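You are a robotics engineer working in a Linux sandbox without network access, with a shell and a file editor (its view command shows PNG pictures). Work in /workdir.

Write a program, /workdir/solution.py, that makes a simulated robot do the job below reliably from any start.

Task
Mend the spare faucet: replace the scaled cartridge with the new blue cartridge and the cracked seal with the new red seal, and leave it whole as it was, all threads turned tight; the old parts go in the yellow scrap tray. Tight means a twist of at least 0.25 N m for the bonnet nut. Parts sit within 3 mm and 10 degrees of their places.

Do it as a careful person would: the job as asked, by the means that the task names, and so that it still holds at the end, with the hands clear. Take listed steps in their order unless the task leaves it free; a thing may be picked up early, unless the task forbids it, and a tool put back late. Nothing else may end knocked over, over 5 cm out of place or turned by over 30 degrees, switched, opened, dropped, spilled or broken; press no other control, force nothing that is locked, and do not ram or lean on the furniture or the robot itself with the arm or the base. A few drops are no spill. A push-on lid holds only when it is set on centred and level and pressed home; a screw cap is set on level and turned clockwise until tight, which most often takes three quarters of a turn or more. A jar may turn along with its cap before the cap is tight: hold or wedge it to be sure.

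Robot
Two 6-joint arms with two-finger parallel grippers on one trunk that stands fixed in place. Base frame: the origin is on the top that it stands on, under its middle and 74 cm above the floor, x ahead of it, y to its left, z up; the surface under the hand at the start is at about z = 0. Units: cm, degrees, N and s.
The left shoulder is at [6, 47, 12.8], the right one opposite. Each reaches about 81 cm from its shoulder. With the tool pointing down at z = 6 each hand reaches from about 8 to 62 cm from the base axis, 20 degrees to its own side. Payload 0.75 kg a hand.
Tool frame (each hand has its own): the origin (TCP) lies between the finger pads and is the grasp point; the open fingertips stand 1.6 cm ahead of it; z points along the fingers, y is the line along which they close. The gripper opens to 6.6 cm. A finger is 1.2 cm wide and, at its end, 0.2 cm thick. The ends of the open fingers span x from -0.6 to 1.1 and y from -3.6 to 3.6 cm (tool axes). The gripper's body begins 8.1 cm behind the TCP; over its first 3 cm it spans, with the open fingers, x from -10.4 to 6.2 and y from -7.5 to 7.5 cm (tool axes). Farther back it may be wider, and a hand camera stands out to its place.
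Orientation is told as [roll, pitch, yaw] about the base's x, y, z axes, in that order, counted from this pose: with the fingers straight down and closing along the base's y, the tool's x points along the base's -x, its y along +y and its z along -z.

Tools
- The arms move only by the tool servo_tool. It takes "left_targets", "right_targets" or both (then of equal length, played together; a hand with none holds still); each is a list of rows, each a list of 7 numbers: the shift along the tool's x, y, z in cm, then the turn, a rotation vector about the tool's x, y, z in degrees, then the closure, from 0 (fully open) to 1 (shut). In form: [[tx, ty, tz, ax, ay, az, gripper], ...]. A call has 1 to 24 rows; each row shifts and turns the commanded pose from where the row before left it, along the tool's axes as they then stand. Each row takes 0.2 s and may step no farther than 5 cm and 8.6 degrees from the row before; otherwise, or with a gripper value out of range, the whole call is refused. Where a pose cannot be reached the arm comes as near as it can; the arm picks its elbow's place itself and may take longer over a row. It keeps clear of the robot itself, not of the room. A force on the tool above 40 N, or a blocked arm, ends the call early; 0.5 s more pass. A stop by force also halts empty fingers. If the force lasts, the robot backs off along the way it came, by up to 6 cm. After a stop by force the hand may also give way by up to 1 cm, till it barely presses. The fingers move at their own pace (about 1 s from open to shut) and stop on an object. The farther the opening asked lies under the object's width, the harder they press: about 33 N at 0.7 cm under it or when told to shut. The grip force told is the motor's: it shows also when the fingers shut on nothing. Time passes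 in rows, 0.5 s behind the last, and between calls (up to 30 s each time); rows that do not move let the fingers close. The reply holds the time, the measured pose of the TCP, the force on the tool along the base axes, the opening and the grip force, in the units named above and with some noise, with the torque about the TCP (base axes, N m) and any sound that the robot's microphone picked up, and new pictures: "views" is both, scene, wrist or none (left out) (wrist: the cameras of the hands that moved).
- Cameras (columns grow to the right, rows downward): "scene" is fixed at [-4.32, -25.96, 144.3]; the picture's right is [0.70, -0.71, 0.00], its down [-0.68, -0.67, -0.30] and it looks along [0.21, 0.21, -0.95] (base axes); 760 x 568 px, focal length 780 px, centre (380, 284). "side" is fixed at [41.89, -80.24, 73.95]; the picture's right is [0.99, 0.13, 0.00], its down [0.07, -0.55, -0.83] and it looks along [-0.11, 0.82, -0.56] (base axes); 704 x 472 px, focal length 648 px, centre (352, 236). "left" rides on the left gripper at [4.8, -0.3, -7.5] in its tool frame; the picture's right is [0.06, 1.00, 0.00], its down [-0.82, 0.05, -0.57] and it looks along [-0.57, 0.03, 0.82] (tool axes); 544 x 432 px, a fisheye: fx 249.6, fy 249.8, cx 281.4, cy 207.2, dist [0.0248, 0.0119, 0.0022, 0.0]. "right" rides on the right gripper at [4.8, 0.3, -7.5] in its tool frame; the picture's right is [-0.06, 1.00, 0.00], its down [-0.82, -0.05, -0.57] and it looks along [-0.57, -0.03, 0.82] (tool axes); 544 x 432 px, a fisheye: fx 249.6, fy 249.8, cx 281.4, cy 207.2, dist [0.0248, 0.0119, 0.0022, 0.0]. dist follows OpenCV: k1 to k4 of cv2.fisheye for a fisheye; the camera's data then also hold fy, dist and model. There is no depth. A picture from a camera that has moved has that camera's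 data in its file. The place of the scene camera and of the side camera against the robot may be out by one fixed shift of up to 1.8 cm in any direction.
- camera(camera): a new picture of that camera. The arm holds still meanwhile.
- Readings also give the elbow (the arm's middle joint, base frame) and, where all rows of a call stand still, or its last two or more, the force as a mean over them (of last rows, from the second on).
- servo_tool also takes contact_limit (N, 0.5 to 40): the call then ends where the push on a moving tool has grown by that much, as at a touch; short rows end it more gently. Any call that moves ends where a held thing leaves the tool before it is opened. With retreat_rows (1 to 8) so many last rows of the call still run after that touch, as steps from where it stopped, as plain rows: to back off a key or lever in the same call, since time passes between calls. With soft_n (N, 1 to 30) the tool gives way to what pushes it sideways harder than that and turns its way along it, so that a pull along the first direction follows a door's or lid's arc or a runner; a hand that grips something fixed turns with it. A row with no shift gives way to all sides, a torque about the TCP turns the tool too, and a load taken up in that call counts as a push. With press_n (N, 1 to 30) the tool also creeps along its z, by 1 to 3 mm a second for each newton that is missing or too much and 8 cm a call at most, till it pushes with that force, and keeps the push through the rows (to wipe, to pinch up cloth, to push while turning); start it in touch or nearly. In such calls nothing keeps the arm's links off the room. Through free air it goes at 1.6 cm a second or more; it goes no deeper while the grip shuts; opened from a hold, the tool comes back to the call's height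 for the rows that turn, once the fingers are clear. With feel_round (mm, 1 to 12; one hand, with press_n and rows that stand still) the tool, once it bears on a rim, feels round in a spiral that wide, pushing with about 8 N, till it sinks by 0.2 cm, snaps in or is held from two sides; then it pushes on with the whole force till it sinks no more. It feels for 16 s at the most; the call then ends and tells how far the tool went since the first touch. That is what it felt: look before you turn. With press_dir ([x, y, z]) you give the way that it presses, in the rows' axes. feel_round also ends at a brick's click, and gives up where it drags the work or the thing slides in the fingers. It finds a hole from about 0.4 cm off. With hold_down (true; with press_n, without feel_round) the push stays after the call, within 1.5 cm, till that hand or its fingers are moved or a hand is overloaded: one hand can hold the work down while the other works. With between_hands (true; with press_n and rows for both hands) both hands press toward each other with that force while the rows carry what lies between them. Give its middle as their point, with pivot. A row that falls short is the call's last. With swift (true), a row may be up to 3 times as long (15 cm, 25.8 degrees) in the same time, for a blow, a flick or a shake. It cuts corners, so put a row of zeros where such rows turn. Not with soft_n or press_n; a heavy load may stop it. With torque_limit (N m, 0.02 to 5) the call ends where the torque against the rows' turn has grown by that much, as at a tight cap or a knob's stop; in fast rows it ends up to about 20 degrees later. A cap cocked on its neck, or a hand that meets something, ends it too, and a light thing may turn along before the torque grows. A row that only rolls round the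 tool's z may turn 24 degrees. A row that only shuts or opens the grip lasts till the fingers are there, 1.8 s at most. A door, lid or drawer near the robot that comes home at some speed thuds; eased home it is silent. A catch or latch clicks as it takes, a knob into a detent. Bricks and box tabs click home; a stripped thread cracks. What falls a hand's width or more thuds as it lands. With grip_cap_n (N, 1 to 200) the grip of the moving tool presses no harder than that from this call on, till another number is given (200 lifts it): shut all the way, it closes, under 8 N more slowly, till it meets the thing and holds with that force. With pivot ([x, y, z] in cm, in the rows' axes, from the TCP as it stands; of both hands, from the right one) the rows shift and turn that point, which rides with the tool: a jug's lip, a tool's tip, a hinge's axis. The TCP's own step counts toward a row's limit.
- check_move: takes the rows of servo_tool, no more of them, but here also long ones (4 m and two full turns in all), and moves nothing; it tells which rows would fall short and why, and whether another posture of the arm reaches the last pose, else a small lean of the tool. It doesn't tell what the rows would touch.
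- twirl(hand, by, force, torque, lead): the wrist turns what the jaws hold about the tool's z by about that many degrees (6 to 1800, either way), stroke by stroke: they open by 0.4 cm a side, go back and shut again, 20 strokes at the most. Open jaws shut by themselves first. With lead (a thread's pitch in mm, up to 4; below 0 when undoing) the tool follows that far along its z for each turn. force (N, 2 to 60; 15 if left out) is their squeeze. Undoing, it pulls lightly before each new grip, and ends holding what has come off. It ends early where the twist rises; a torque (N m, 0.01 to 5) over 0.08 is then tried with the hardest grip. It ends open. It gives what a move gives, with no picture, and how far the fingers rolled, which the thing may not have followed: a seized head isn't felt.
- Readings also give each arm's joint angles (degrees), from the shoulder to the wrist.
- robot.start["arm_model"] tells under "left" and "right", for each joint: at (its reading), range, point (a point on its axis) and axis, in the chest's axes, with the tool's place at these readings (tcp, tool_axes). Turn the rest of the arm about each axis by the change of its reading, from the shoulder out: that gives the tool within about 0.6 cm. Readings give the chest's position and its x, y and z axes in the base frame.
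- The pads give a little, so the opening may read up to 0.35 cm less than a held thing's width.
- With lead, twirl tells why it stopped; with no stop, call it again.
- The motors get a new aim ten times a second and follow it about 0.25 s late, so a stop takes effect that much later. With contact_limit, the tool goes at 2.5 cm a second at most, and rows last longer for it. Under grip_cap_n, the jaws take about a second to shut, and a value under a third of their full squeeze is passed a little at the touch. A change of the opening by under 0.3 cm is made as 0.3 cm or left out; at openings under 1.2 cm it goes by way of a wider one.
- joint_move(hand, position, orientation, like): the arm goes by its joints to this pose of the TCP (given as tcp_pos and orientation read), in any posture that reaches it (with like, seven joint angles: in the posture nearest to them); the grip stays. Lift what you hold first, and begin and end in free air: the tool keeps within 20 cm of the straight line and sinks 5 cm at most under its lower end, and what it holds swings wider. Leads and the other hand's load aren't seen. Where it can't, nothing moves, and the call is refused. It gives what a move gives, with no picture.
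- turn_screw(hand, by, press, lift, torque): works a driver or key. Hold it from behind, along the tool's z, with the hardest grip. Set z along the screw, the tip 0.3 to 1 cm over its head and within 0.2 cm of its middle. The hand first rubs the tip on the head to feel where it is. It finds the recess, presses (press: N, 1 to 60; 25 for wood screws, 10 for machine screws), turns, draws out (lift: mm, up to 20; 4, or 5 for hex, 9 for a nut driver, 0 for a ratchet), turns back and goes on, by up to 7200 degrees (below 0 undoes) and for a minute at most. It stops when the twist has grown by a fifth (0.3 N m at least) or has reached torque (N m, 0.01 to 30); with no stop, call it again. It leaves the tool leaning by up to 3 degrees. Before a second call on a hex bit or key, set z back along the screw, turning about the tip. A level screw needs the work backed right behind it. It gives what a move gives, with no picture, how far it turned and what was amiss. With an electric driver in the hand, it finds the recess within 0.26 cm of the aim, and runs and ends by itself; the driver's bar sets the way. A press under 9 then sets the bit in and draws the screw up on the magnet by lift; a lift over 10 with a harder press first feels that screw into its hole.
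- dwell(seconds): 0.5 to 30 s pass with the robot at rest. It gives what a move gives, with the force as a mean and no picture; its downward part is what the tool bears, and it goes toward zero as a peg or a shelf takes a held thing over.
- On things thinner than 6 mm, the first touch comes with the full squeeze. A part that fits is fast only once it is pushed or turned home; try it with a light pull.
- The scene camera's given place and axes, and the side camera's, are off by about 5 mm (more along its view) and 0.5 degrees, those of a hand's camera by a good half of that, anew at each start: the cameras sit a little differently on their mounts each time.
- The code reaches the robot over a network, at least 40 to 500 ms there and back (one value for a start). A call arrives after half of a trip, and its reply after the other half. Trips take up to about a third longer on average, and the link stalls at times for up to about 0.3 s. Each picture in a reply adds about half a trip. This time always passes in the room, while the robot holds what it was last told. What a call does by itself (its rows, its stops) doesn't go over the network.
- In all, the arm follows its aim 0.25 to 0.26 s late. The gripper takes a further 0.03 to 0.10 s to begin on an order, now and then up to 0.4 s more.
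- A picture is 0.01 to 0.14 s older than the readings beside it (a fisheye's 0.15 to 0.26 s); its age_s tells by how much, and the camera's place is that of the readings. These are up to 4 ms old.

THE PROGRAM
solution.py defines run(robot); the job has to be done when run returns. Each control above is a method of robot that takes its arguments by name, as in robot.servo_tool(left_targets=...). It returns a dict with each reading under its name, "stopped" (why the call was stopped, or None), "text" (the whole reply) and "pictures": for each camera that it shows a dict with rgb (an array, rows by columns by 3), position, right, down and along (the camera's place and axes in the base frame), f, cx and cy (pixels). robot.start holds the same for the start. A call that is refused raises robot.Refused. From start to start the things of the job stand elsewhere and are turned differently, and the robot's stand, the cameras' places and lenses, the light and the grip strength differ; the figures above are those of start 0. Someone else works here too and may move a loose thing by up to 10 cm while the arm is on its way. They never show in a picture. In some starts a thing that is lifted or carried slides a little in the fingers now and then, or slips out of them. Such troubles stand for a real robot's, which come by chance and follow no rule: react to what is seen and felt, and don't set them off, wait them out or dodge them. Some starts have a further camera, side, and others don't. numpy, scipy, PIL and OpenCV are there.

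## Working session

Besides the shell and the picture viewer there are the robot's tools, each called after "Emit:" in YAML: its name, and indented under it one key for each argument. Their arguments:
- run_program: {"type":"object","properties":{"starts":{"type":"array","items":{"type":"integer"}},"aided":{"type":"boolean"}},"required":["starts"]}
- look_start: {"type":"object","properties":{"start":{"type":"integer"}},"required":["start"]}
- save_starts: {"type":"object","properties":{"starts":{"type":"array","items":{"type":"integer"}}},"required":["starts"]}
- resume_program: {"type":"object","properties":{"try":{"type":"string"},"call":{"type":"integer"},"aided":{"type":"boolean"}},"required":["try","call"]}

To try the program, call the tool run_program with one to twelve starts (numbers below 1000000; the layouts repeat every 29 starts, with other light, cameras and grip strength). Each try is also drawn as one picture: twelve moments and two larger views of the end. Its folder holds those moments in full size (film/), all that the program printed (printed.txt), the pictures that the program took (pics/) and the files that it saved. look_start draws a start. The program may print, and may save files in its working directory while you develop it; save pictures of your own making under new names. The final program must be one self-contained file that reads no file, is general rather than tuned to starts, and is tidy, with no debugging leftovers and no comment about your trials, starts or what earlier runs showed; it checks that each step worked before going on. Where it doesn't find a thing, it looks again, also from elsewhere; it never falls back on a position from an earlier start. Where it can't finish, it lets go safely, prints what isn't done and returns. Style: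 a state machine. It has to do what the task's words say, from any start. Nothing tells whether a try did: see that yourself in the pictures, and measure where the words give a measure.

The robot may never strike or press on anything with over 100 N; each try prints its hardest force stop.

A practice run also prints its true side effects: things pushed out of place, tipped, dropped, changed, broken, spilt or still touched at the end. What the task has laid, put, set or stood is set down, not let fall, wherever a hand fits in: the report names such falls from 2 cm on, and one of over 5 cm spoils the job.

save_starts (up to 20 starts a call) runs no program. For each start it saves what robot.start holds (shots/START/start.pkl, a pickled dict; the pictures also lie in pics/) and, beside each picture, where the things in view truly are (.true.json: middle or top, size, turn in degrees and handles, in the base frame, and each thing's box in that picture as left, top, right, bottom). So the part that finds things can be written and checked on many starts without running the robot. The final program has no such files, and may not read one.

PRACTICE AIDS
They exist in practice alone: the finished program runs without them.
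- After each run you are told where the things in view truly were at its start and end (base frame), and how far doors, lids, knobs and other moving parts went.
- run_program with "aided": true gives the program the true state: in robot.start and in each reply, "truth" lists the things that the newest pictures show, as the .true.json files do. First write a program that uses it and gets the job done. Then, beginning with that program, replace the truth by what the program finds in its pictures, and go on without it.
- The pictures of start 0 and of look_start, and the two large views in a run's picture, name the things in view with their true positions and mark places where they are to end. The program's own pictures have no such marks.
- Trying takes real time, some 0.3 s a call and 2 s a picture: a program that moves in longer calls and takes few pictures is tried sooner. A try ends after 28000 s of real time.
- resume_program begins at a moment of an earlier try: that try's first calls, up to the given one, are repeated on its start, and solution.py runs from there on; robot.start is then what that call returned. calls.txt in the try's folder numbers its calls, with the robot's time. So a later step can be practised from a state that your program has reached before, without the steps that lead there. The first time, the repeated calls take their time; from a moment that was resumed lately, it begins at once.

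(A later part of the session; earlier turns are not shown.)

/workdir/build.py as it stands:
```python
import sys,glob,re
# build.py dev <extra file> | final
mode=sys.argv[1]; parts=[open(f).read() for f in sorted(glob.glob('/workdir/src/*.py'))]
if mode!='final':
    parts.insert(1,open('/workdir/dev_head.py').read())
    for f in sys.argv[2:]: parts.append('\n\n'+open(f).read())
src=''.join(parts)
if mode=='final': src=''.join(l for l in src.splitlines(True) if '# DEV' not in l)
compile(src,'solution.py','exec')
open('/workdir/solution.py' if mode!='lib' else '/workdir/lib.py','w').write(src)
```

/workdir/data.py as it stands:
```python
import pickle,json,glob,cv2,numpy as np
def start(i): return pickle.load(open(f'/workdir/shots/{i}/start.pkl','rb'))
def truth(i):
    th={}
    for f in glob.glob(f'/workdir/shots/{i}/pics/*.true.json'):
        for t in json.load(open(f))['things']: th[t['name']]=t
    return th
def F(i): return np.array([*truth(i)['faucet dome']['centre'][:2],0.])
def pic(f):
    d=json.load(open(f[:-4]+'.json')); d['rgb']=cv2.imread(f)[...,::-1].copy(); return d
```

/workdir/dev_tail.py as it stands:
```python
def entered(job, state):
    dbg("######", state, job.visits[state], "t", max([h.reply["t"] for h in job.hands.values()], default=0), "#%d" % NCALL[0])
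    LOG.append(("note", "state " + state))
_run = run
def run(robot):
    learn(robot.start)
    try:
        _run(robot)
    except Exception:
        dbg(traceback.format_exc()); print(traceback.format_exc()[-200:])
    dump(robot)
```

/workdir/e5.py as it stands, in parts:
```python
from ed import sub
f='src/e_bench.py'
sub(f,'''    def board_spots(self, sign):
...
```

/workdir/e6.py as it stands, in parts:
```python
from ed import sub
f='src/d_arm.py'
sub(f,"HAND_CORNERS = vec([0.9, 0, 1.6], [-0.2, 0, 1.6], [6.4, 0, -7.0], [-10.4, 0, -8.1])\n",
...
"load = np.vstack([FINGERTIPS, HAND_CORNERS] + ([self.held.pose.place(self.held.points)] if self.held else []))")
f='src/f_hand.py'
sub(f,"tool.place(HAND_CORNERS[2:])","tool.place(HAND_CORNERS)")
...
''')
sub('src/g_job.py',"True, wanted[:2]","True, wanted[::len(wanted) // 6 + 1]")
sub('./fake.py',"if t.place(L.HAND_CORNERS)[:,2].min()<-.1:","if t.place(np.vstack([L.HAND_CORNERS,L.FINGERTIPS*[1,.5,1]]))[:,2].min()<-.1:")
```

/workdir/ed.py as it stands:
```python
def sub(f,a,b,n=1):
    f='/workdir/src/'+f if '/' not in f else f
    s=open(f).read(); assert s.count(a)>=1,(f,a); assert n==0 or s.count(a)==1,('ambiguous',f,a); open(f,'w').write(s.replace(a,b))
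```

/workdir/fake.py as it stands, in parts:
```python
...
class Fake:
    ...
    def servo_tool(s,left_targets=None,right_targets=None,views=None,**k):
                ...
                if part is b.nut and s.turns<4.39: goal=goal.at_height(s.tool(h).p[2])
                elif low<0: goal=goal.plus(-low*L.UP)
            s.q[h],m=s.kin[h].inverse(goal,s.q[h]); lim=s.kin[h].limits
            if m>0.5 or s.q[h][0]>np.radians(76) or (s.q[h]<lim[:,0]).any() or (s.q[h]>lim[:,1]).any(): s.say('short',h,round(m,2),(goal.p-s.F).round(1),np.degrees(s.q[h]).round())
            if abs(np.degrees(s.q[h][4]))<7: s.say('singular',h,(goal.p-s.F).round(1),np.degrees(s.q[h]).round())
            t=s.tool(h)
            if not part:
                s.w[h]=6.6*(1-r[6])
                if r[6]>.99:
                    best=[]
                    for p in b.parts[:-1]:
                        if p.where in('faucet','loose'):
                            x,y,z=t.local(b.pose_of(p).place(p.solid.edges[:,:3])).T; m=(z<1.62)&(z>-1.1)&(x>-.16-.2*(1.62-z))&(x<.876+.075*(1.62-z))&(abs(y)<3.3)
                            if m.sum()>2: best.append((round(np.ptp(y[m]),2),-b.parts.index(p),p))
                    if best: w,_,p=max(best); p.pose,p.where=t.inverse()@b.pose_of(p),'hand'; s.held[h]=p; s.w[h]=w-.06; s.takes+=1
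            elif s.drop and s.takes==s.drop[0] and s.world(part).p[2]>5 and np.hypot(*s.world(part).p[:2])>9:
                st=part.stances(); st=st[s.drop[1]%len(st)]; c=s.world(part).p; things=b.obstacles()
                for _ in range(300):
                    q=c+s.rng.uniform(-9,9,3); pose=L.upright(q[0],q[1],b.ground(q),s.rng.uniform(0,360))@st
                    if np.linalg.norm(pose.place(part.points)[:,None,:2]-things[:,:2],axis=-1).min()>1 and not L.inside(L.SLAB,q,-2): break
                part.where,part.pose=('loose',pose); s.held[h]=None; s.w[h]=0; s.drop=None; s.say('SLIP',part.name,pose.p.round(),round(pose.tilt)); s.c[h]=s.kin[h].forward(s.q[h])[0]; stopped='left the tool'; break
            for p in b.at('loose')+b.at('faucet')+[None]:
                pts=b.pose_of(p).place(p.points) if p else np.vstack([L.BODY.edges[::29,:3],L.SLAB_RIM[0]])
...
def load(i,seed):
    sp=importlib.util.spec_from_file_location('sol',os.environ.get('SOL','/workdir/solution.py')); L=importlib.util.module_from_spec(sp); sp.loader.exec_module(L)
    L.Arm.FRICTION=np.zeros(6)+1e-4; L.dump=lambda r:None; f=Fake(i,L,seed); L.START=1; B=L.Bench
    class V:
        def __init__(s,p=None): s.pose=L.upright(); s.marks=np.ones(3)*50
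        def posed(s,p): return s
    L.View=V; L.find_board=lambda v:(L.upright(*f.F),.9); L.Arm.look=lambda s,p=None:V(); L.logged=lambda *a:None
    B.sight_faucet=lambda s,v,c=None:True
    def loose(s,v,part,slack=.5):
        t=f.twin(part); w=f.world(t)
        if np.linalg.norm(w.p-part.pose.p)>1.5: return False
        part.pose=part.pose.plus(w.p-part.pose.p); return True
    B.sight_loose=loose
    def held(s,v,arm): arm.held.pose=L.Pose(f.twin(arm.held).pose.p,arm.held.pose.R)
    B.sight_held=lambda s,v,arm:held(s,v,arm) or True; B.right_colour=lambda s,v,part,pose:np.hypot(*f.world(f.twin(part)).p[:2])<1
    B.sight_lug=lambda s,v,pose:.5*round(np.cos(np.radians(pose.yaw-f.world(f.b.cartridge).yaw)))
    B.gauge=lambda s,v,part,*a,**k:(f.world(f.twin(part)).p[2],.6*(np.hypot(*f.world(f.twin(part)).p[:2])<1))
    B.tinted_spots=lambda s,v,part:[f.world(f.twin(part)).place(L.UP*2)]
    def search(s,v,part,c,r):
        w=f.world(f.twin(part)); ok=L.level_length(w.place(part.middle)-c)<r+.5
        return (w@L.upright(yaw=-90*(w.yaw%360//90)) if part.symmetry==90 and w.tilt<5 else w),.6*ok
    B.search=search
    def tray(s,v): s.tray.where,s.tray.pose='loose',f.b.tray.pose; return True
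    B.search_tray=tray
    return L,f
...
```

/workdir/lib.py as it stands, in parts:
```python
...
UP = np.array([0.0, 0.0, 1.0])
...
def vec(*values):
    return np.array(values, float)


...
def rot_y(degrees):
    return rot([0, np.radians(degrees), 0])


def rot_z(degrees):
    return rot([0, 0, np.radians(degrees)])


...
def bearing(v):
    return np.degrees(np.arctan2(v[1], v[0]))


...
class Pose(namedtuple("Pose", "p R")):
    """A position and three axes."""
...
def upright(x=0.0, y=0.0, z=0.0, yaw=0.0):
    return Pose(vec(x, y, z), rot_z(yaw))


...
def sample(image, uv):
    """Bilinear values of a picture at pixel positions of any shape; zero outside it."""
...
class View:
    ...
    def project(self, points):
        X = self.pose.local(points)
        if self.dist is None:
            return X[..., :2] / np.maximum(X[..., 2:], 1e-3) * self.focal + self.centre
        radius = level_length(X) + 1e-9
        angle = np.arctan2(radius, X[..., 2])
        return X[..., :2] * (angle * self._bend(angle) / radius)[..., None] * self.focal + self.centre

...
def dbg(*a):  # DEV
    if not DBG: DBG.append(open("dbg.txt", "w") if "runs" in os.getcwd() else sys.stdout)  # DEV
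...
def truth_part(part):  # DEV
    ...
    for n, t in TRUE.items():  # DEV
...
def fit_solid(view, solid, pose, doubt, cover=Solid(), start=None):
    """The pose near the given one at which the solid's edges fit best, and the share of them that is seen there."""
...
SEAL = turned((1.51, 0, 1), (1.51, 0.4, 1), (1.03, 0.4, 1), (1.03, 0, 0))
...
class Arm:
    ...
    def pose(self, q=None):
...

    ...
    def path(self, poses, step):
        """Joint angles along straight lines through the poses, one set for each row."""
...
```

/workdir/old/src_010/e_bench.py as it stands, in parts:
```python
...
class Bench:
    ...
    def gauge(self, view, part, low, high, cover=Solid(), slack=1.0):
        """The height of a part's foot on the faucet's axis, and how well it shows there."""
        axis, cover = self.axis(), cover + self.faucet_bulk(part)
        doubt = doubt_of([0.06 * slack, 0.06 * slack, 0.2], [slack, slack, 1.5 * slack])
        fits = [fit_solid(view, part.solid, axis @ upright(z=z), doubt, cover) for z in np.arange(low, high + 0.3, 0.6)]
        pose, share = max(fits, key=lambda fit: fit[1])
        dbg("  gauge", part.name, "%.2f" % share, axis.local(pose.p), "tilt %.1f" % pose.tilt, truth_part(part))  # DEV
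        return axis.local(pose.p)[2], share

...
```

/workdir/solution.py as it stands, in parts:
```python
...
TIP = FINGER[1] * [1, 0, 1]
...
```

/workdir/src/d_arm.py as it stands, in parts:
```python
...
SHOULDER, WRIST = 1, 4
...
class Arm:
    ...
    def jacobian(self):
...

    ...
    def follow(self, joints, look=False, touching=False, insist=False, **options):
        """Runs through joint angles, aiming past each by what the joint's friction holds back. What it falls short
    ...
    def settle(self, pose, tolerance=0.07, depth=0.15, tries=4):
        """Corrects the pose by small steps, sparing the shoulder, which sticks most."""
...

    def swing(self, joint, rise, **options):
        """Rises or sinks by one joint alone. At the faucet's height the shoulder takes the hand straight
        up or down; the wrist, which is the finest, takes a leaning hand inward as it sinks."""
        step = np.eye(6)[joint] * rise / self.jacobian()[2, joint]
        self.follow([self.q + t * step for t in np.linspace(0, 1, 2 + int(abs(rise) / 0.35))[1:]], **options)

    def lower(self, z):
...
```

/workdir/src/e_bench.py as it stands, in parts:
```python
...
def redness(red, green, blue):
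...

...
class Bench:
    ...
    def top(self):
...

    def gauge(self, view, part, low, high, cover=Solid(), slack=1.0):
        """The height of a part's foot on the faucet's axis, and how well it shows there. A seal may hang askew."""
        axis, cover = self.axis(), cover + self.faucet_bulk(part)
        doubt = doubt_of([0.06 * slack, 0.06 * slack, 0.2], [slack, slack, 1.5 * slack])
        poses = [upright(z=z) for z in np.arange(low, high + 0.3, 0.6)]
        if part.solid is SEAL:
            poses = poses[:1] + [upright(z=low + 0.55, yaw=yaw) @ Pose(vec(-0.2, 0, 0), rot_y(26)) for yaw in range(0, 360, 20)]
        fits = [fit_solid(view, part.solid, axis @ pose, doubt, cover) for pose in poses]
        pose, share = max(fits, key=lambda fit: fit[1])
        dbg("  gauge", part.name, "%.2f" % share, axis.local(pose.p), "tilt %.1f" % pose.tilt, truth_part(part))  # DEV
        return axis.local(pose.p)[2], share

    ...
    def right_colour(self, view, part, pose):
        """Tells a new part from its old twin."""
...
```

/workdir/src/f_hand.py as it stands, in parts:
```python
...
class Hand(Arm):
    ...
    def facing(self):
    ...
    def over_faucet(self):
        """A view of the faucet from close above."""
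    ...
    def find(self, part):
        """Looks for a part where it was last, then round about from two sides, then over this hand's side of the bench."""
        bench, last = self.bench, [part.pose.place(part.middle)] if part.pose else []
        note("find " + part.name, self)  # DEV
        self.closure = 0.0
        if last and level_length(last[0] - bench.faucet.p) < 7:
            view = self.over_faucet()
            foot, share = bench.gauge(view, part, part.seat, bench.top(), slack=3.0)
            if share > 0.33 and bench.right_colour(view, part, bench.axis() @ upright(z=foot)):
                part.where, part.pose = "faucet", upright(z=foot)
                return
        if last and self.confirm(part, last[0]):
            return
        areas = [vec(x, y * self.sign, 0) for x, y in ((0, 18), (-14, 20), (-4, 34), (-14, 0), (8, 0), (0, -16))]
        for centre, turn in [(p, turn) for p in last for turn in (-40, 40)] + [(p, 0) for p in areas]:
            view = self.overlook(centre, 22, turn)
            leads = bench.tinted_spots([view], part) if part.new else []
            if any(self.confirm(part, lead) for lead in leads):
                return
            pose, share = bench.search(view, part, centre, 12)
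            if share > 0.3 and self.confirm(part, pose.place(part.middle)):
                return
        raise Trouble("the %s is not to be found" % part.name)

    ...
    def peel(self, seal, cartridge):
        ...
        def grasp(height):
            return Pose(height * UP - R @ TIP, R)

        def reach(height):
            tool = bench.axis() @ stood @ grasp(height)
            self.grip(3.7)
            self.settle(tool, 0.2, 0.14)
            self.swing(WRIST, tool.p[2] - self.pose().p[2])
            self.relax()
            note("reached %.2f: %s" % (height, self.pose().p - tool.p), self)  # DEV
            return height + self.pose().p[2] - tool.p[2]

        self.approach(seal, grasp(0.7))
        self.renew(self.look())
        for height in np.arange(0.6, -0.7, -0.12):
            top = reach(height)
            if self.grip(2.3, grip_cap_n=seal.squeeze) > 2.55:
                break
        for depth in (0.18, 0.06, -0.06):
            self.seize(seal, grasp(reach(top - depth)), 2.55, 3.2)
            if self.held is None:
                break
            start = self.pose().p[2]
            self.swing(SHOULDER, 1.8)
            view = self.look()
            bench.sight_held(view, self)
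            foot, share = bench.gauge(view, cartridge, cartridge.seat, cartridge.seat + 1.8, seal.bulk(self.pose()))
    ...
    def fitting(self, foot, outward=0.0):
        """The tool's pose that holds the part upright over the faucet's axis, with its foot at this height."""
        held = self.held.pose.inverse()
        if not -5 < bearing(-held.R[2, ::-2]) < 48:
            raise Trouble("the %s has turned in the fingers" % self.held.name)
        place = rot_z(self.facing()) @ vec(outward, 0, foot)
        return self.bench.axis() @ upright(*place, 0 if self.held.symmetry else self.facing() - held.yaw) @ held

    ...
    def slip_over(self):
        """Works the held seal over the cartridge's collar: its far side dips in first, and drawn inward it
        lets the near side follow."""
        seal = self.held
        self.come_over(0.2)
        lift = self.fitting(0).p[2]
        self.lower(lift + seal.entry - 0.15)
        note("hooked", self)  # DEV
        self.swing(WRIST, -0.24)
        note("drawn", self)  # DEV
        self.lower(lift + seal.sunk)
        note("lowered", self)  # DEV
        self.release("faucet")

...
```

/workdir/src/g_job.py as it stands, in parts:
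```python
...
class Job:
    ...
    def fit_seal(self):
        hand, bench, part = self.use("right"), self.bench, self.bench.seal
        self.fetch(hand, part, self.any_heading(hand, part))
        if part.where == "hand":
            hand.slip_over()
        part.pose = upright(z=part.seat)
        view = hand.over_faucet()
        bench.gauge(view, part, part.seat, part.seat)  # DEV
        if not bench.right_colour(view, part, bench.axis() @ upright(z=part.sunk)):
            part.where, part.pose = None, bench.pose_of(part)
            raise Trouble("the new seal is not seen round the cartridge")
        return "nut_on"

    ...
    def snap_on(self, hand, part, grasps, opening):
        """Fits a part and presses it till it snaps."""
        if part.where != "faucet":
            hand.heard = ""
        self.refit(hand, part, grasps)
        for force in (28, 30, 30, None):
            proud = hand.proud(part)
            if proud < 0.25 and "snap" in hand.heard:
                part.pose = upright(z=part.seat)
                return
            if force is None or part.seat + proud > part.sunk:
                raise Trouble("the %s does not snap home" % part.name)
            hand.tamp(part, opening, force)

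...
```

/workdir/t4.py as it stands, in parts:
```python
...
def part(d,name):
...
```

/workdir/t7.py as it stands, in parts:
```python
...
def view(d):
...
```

```bash
cd /workdir && cat > /tmp/e.py <<'E'
import sys; sys.path.insert(0,'/workdir')
from ed import sub
f='e_bench.py'
sub(f,' and how well it shows there. A seal may hang askew."""',' and how well it shows there."""')
sub(f,'''        poses = [upright(z=z) for z in np.arange(low, high + 0.3, 0.6)]
        if part.solid is SEAL:
            poses = poses[:1] + [upright(z=low + 0.55, yaw=yaw) @ Pose(vec(-0.2, 0, 0), rot_y(26)) for yaw in range(0, 360, 20)]
        fits = [fit_solid(view, part.solid, axis @ pose, doubt, cover) for pose in poses]
''','''        fits = [fit_solid(view, part.solid, axis @ upright(z=z), doubt, cover) for z in np.arange(low, high + 0.3, 0.6)]
''')
sub(f,'''    def gauge(self, view''','''    def sight_seal(self, view, seal):
        """Tells whether a seal lies round the cartridge's collar: the new one is red, the old one greyer than the collar."""
        axis = self.axis().p
        arc = np.array([rot_z(bearing(view.pose.p - axis) + turn)[:, 0] for turn in range(-90, 91, 6)])
        ring, collar = (view.project(axis + radius * arc + z * UP) for radius, z in ((1.27, 12.6), (0.76, 13.38)))
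        dbg("  seal red", np.percentile(redness(*sample(view.soft, ring).T), [25, 50, 75]), truth_part(seal))  # DEV
        if seal.new:
            return np.percentile(redness(*sample(view.soft, ring).T), 75) > 0.15
        return np.percentile(sample(view.warmth, ring), 25) < np.median(sample(view.warmth, collar)) - 0.02

    def gauge(self, view''')
f='f_hand.py'
sub(f,'''            foot, share = bench.gauge(view, part, part.seat, bench.top(), slack=3.0)
            if share > 0.33 and bench.right_colour(view, part, bench.axis() @ upright(z=foot)):
''','''            if part.solid is SEAL:
                foot, share = part.seat, bench.sight_seal(view, part)
            else:
                foot, share = bench.gauge(view, part, part.seat, bench.top(), slack=3.0)
            if share > 0.33:
''')
sub(f,'''        if not -5 < bearing(-held.R[2, ::-2]) < 48:''','''        if not -5 < np.degrees(np.arctan2(-held.R[2, 0], -held.R[2, 2])) < 48:''')
sub(f,'''        for depth in (0.18, 0.06, -0.06):''','''        for depth in vec(0.18, 0.06, -0.06) + 0.08 * seal.fell:''')
f='g_job.py'
sub(f,'''        view = hand.over_faucet()
        bench.gauge(view, part, part.seat, part.seat)  # DEV
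        if not bench.right_colour(view, part, bench.axis() @ upright(z=part.sunk)):
''','''        if not bench.sight_seal(hand.over_faucet(), part):
''')
sub(f,'''            if proud < 0.25 and "snap" in hand.heard:''','''            if proud < 0.25 and ("snap" in hand.heard or force is None):''')
sub('/workdir/fake.py','B.right_colour=lambda s,v,part,pose:','B.sight_seal=lambda s,v,part:')
E
python3 /tmp/e.py && python3 build.py lib && python3 build.py dev dev_tail.py && OMP_NUM_THREADS=1 python3 fake.py 1 3 5 6 7 8 10 11 12 14 15 17 18 19 20 22 23 24 25 27 28 0:1010 0:1021 3:1031 3:1040 2:1051 5:1061 5:1070 7:1081 9:1091 9:1100 2>&1 | cut -c1-330
```

```text
@@ 1 t 514 calls 333 pics 89 cpu 5 | -4,12h-91 -7,25h-53 0,25h-12 9,19h-40 7,23h-38 | OK | 
@@ 3 t 508 calls 333 pics 89 cpu 5 | -5,12h-81 -8,25h-38 0,21h-6 9,19h-31 7,23h-28 | OK | 
@@ 5 t 497 calls 326 pics 88 cpu 5 | -5,12h-86 -8,25h-45 0,24h-8 9,20h-35 6,24h-33 | OK | 
@@ 6 t 475 calls 297 pics 88 cpu 5 | -5,12h-83 -8,25h-35 10,10h-98 9,21h3 6,17h-34 | OK | 
@@ 7 t 513 calls 338 pics 89 cpu 5 | -5,12h-81 -8,25h-38 0,21h-6 9,20h-30 6,24h-27 | OK | 
@@ 8 t 570 calls 374 pics 100 cpu 7 | -4,12h-91 -7,25h-53 0,25h-12 9,20h-9 6,24h-37 9,-22h-263 0,-23h44 | OK | 
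@@ 10 t 511 calls 334 pics 88 cpu 5 | -4,12h-91 -7,25h-53 0,25h-12 9,19h-40 7,23h-38 | OK | 
@@ 11 t 516 calls 334 pics 89 cpu 5 | -4,12h-91 -8,25h-53 0,25h-12 9,19h-40 7,23h-38 | OK | 
@@ 12 t 511 calls 331 pics 89 cpu 5 | -5,12h-83 -8,25h-35 11,10h-98 9,22h35 10,17h-30 | OK | 
@@ 14 t 504 calls 332 pics 88 cpu 5 | -5,12h-81 -8,25h-38 0,21h-6 9,20h-30 6,24h-27 | OK | 
@@ 15 t 513 calls 318 pics 95 cpu 6 | -5,12h-76 -8,25h-28 10,10h-94 9,19h-25 7,23h-21 -7,-19h-28 | OK | 
@@ 17 t 507 calls 329 pics 88 cpu 5 | -5,12h-91 -8,25h-53 0,25h-12 9,19h-40 7,23h-38 | OK | 
@@ 18 t 553 calls 359 pics 100 cpu 6 | -4,12h-85 -7,25h-45 0,24h-8 9,20h-35 6,24h-33 7,-22h-265 1,-24h38 | OK | 
@@ 19 t 511 calls 332 pics 88 cpu 5 | -4,12h-91 -7,25h-53 0,25h-12 9,19h-40 7,23h-38 | OK | 
@@ 20 t 504 calls 331 pics 88 cpu 5 | -4,12h-91 -7,25h-53 0,25h-12 9,20h-9 6,24h-37 | OK | 
@@ 22 t 514 calls 326 pics 94 cpu 6 | -5,12h-91 -8,25h-53 0,25h-12 9,19h-40 7,23h-38 -8,-26h-248 | OK | 
@@ 23 t 489 calls 313 pics 88 cpu 5 | 12,-20h23 2,-14h37 0,-25h22 9,20h-44 6,24h-43 | OK | 
@@ 24 t 513 calls 335 pics 88 cpu 5 | -4,12h-91 -7,25h-53 0,25h-12 9,19h-40 7,23h-38 | OK | 
@@ 25 t 566 calls 404 pics 91 cpu 5 | -5,12h-81 -8,25h-38 0,21h-6 9,20h-30 6,24h-27 | scrap the cracked seal: the cracked seal does not come off alone / OK | ['dropped cracked seal 0.44438864794795907']
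@@ 27 t 481 calls 304 pics 88 cpu 5 | -4,12h-91 -7,25h-53 0,25h-12 9,19h-40 7,23h-38 | OK | 
@@ 28 t 503 calls 319 pics 89 cpu 5 | -4,12h-91 -8,25h-53 0,25h-12 9,19h-40 7,23h-38 | OK | 
@@ 0:1010 t 549 calls 343 pics 102 cpu 6 | -8,20h-69 10,10h-94 9,19h-25 7,23h-21 -9,-27h-62 -6,17h48 | take the lever off: the lever slipped from the hand / OK | ['SLIP lever [-5. 14.  1.] 11']
@@ 0:1021 t 437 calls 277 pics 83 cpu 5 | -5,12h-76 -7,25h-28 9,19h-25 7,23h-21 -2,-26h-251 | ome on: the left hand cannot get at the dome / put the dome on: the left hand cannot get at the dome / put the dome on: the left hand cannot get at the dome / put the dome on: the left hand cannot get at the dome / put the dome on: the 
@@ 3:1031 t 502 calls 332 pics 88 cpu 5 | -5,12h-81 -8,25h-38 0,21h-6 9,19h-31 7,23h-28 | OK | 
@@ 3:1040 t 508 calls 333 pics 89 cpu 5 | -5,12h-81 -8,25h-38 0,21h-6 9,19h-31 7,23h-28 | OK | 
@@ 2:1051 t 515 calls 331 pics 87 cpu 5 | 12,-24h23 -8,-18h48 -0,-25h0 9,20h-10 6,24h-39 | OK | 
@@ 5:1061 t 511 calls 326 pics 89 cpu 5 | -5,12h-86 -8,25h-45 0,24h-8 9,20h-35 6,24h-33 | OK | 
@@ 5:1070 t 501 calls 324 pics 88 cpu 5 | -5,12h-86 -8,25h-45 0,24h-8 9,20h-35 6,24h-33 | OK | 
@@ 7:1081 t 542 calls 354 pics 95 cpu 6 | -5,12h-81 -8,25h-38 0,21h-6 9,20h-30 6,24h-27 -6,-14h-30 | OK | 
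@@ 9:1091 t 536 calls 336 pics 99 cpu 6 | -4,12h-91 -7,25h-53 9,19h-40 7,23h-38 -9,16h-185 -18,29h43 | take the nut off: the bonnet nut slipped from the hand / OK | ['SLIP bonnet nut [ 1. 10.  3.] 90']
@@ 9:1100 t 513 calls 332 pics 93 cpu 5 | -4,12h-91 -7,25h-53 0,25h-12 7,20h-11 10,24h-34 | scrap the cracked seal: the cracked seal slipped from the hand / OK | ['SLIP cracked seal [ 3. 11.  1.] 0']
```

```bash
cd /workdir && python3 - <<'E'
s=open('fake.py').read()
s=s.replace("                if r[6]>.99:\n                    best=[]","                if r[6]>.99 or 'grip_cap_n' in k and k['grip_cap_n']<20:\n                    best=[]")
s=s.replace("                    if best: w,_,p=max(best); p.pose","                    if best and r[6]<.99: s.w[h]=max(s.w[h],max(best)[0]-.06)\n                    elif best: w,_,p=max(best); p.pose")
open('fake.py','w').write(s)
E
OMP_NUM_THREADS=1 python3 fake.py 25 2 0 0:1021 3:1040 5:1070 | cut -c1-430; grep -A32 "###### scrap_seal" /tmp/fake_25.txt | cut -c1-170; grep -A22 "###### fit_seal" /tmp/fake_2.txt | cut -c1-170
```

```text
@@ 25 t 467 calls 288 pics 88 cpu 5 | -5,12h-81 -8,25h-38 0,21h-6 9,20h-30 6,24h-27 | OK | 
@@ 2 t 475 calls 286 pics 88 cpu 5 | 12,-24h23 -8,-18h48 -0,-25h0 8,20h-11 6,24h-39 | OK | 
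@@ 0 t 494 calls 304 pics 94 cpu 5 | -5,12h-76 -7,25h-28 10,10h-94 9,19h-25 7,23h-21 -2,-26h-251 | OK | 
@@ 0:1021 t 409 calls 242 pics 83 cpu 5 | -5,12h-76 -7,25h-28 9,19h-25 7,23h-21 -2,-26h-251 | ome on: the left hand cannot get at the dome / put the dome on: the left hand cannot get at the dome / put the dome on: the left hand cannot get at the dome / put the dome on: the left hand cannot get at the dome / put the dome on: the left hand cannot get at the dome / Not done: put the dome on; put the lever on; check the work | ['S
@@ 3:1040 t 479 calls 297 pics 89 cpu 4 | -5,12h-81 -8,25h-38 0,21h-6 9,20h-30 6,24h-27 | OK | 
@@ 5:1070 t 470 calls 285 pics 88 cpu 4 | -5,12h-86 -8,25h-45 0,24h-8 9,20h-35 6,24h-33 | OK | 
###### scrap_seal 1 t 136.4 #4
  settle [ 0.01  0.01 -0.  ] [0.01 0.   0.01]
  settled [ 0.01  0.01 -0.  ]
  settle [ 0.01  0.01 -0.1 ] [0.01 0.   0.01]
  settled [ 0.01  0.01 -0.1 ]
== reached 0.60: [-0.11  0.13  0.  ] t 144.8 #4 l [-0.13  0.17 14.71] h-55 l29 w 3.7 F [0.2, 0.4, -1.0] -0.01
  settle [ 0.11 -0.13 -0.12] [-0.47 -0.33  0.02]
  settled [ 0.11 -0.13 -0.12]
== reached 0.48: [-0.23  0.31  0.  ] t 147.2 #4 l [-0.26  0.35 14.59] h-55 l28 w 3.7 F [0.2, 0.4, -1.0] -0.01
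  settle [ 0.23 -0.31 -0.12] [-1.07 -0.73  0.02]
  settle [ 0.04 -0.03 -0.01] [0.2  0.13 0.02]
  settled [ 0.04 -0.03 -0.01]
== reached 0.36: [-0.05  0.04  0.  ] t 152.0 #4 l [-0.08  0.08 14.47] h-55 l30 w 3.7 F [0.2, 0.4, -1.0] -0.01
  settle [ 0.05 -0.04 -0.12] [0.15 0.09 0.02]
  settled [ 0.05 -0.04 -0.12]
== reached 0.24: [-0.17  0.21  0.  ] t 154.4 #4 l [-0.2   0.25 14.35] h-55 l29 w 3.7 F [0.2, 0.4, -1.0] -0.01
  settle [ 0.17 -0.21 -0.18] [-0.43 -0.3   0.02]
  settle [ 0.06 -0.05 -0.01] [0.4  0.26 0.02]
  settled [ 0.06 -0.05 -0.01]
== reached 0.06: [-0.08  0.07  0.  ] t 159.2 #4 l [-0.1   0.11 14.17] h-55 l30 w 3.7 F [0.2, 0.4, -1.0] -0.01
== seized cracked seal t 160.0 #4 l [-0.1   0.11 14.17] h-55 l30 w 2.9499999999999997 F [0.2, 0.4, -1.0] -0.01
== pulled off t 164.0 #4 l [-0.15  0.18 18.85] h-55 l32 w 2.9499999999999997 F [0.2, 0.4, -1.0] -0.01
  check [ 5.16 22.17 20.71] fine
  chose 0 of 45 room 9.9 twist 0
  check [ 8.87 20.05  3.17] fine
  chose 302 of 440 room 1.0 twist 0
  settle [0.01 0.01 0.01] [-0.02  0.    0.04]
  settled [0.01 0.01 0.  ]
  sink [0.01 0.01 0.  ]
  sink [ 0.01  0.01 -0.41]
== down cracked seal t 173.8 #6 l [ 8.86 20.04  3.18] h-30 l29 w 2.9499999999999997 F [0.2, 0.4, -1.0] -0.01
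###### scrap_cartridge 1 t 176.4 #6
  settle [0.01 0.01 0.01] [ 0.   -0.01  0.01]
###### fit_seal 1 t 240.8 #11
== find new seal t 240.8 #11 r [-0.77 -1.13 19.76] h55 l20 w 4.42 F [-0.4, 0.4, 0.9] 0.0
  check [ -5.31 -24.97  11.26] fine
  chose 0 of 45 room 4.7 twist 0
  check [ -4.02 -23.98   3.28] fine
  chose 21 of 24 room 0.6 twist 94
  settle [-0.  0.  0.] [ 0.   -0.    0.01]
  settled [-0.  0.  0.]
== seized new seal t 251.6 #13 r [ -4.01 -23.99   3.27] h-45 l20 w 2.96 F [-0.4, 0.4, 0.9] 0.0
  settle [ 0.   -0.01 -0.2 ] [-0.01  0.   -0.01]
  settled [ 0.   -0.01 -0.2 ]
  centre 17.15 [-0.01  0.   -0.  ]
  centre 14.5 [-0.01  0.   -0.01]
  centre 13.85 [-0.12 -0.16  0.64]
  settle [ 0.12  0.16 -0.64] [ 0.   -0.   -0.01]
  settle [0.01 0.   0.01] [ 0.   -0.   -0.01]
  settled [0.01 0.   0.01]
  centre 13.85 [-0.01 -0.   -0.01]
  lower [ 0.1   0.15 15.41] 0.59
  lower [ 0.1   0.16 15.11] 0.29
  lower [ 0.11  0.17 14.85] 0.02
== hooked t 264.8 #13 r [ 0.11  0.17 14.85] h55 l19 w 2.96 F [-0.4, 0.4, 0.9] 0.0
== drawn t 265.6 #13 r [-0.28 -0.4  14.62] h55 l17 w 2.96 F [-0.4, 0.4, 0.9] 0.0
```

```bash
cd /workdir && cat > /tmp/e.py <<'E'
import sys; sys.path.insert(0,'/workdir')
from ed import sub
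f='d_arm.py'
sub(f,'''    def swing(self, joint, rise, **options):
        """Rises or sinks by one joint alone. At the faucet's height the shoulder takes the hand straight
        up or down; the wrist, which is the finest, takes a leaning hand inward as it sinks."""
        step = np.eye(6)[joint] * rise / self.jacobian()[2, joint]
        self.follow([self.q + t * step for t in np.linspace(0, 1, 2 + int(abs(rise) / 0.35))[1:]], **options)
''','''    def swing(self, joint, distance, way=UP, **options):
        """Goes a distance along `way` by one joint alone. At the faucet's height the shoulder takes the hand
        straight up or down; the wrist, which is the finest, takes a leaning hand inward as it sinks."""
        step = np.eye(6)[joint] * distance / (way @ self.jacobian()[:3, joint])
        self.follow([self.q + t * step for t in np.linspace(0, 1, 2 + int(abs(distance) / 0.35))[1:]], **options)
''')
f='f_hand.py'
sub(f,'''        self.swing(WRIST, -0.24)
''','''        self.swing(WRIST, -0.42, rot_z(self.facing())[:, 0])
''')
sub(f,'''            return Pose(height * UP - R @ TIP, R)
''','''            return Pose(rot_z(self.facing()) @ vec(0.1, 0, height) - R @ TIP, R)
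''')
sub(f,'self.settle(tool, 0.2, 0.14)','self.settle(tool, 0.17, 0.14)')
E
python3 /tmp/e.py && python3 build.py lib && python3 build.py dev dev_tail.py && OMP_NUM_THREADS=1 python3 fake.py 25 2 0 | cut -c1-230; cp solution.py /tmp/solution_011.py
```

```text
@@ 25 t 465 calls 285 pics 88 cpu 4 | -5,12h-81 -8,25h-38 0,21h-6 9,20h-30 6,24h-27 | OK | 
@@ 2 t 479 calls 291 pics 88 cpu 5 | 12,-24h23 -8,-18h48 -0,-25h0 8,20h-11 6,24h-39 | OK | 
@@ 0 t 493 calls 302 pics 94 cpu 5 | -5,12h-76 -7,25h-28 10,10h-94 9,19h-25 7,23h-21 -2,-26h-251 | OK | 
```

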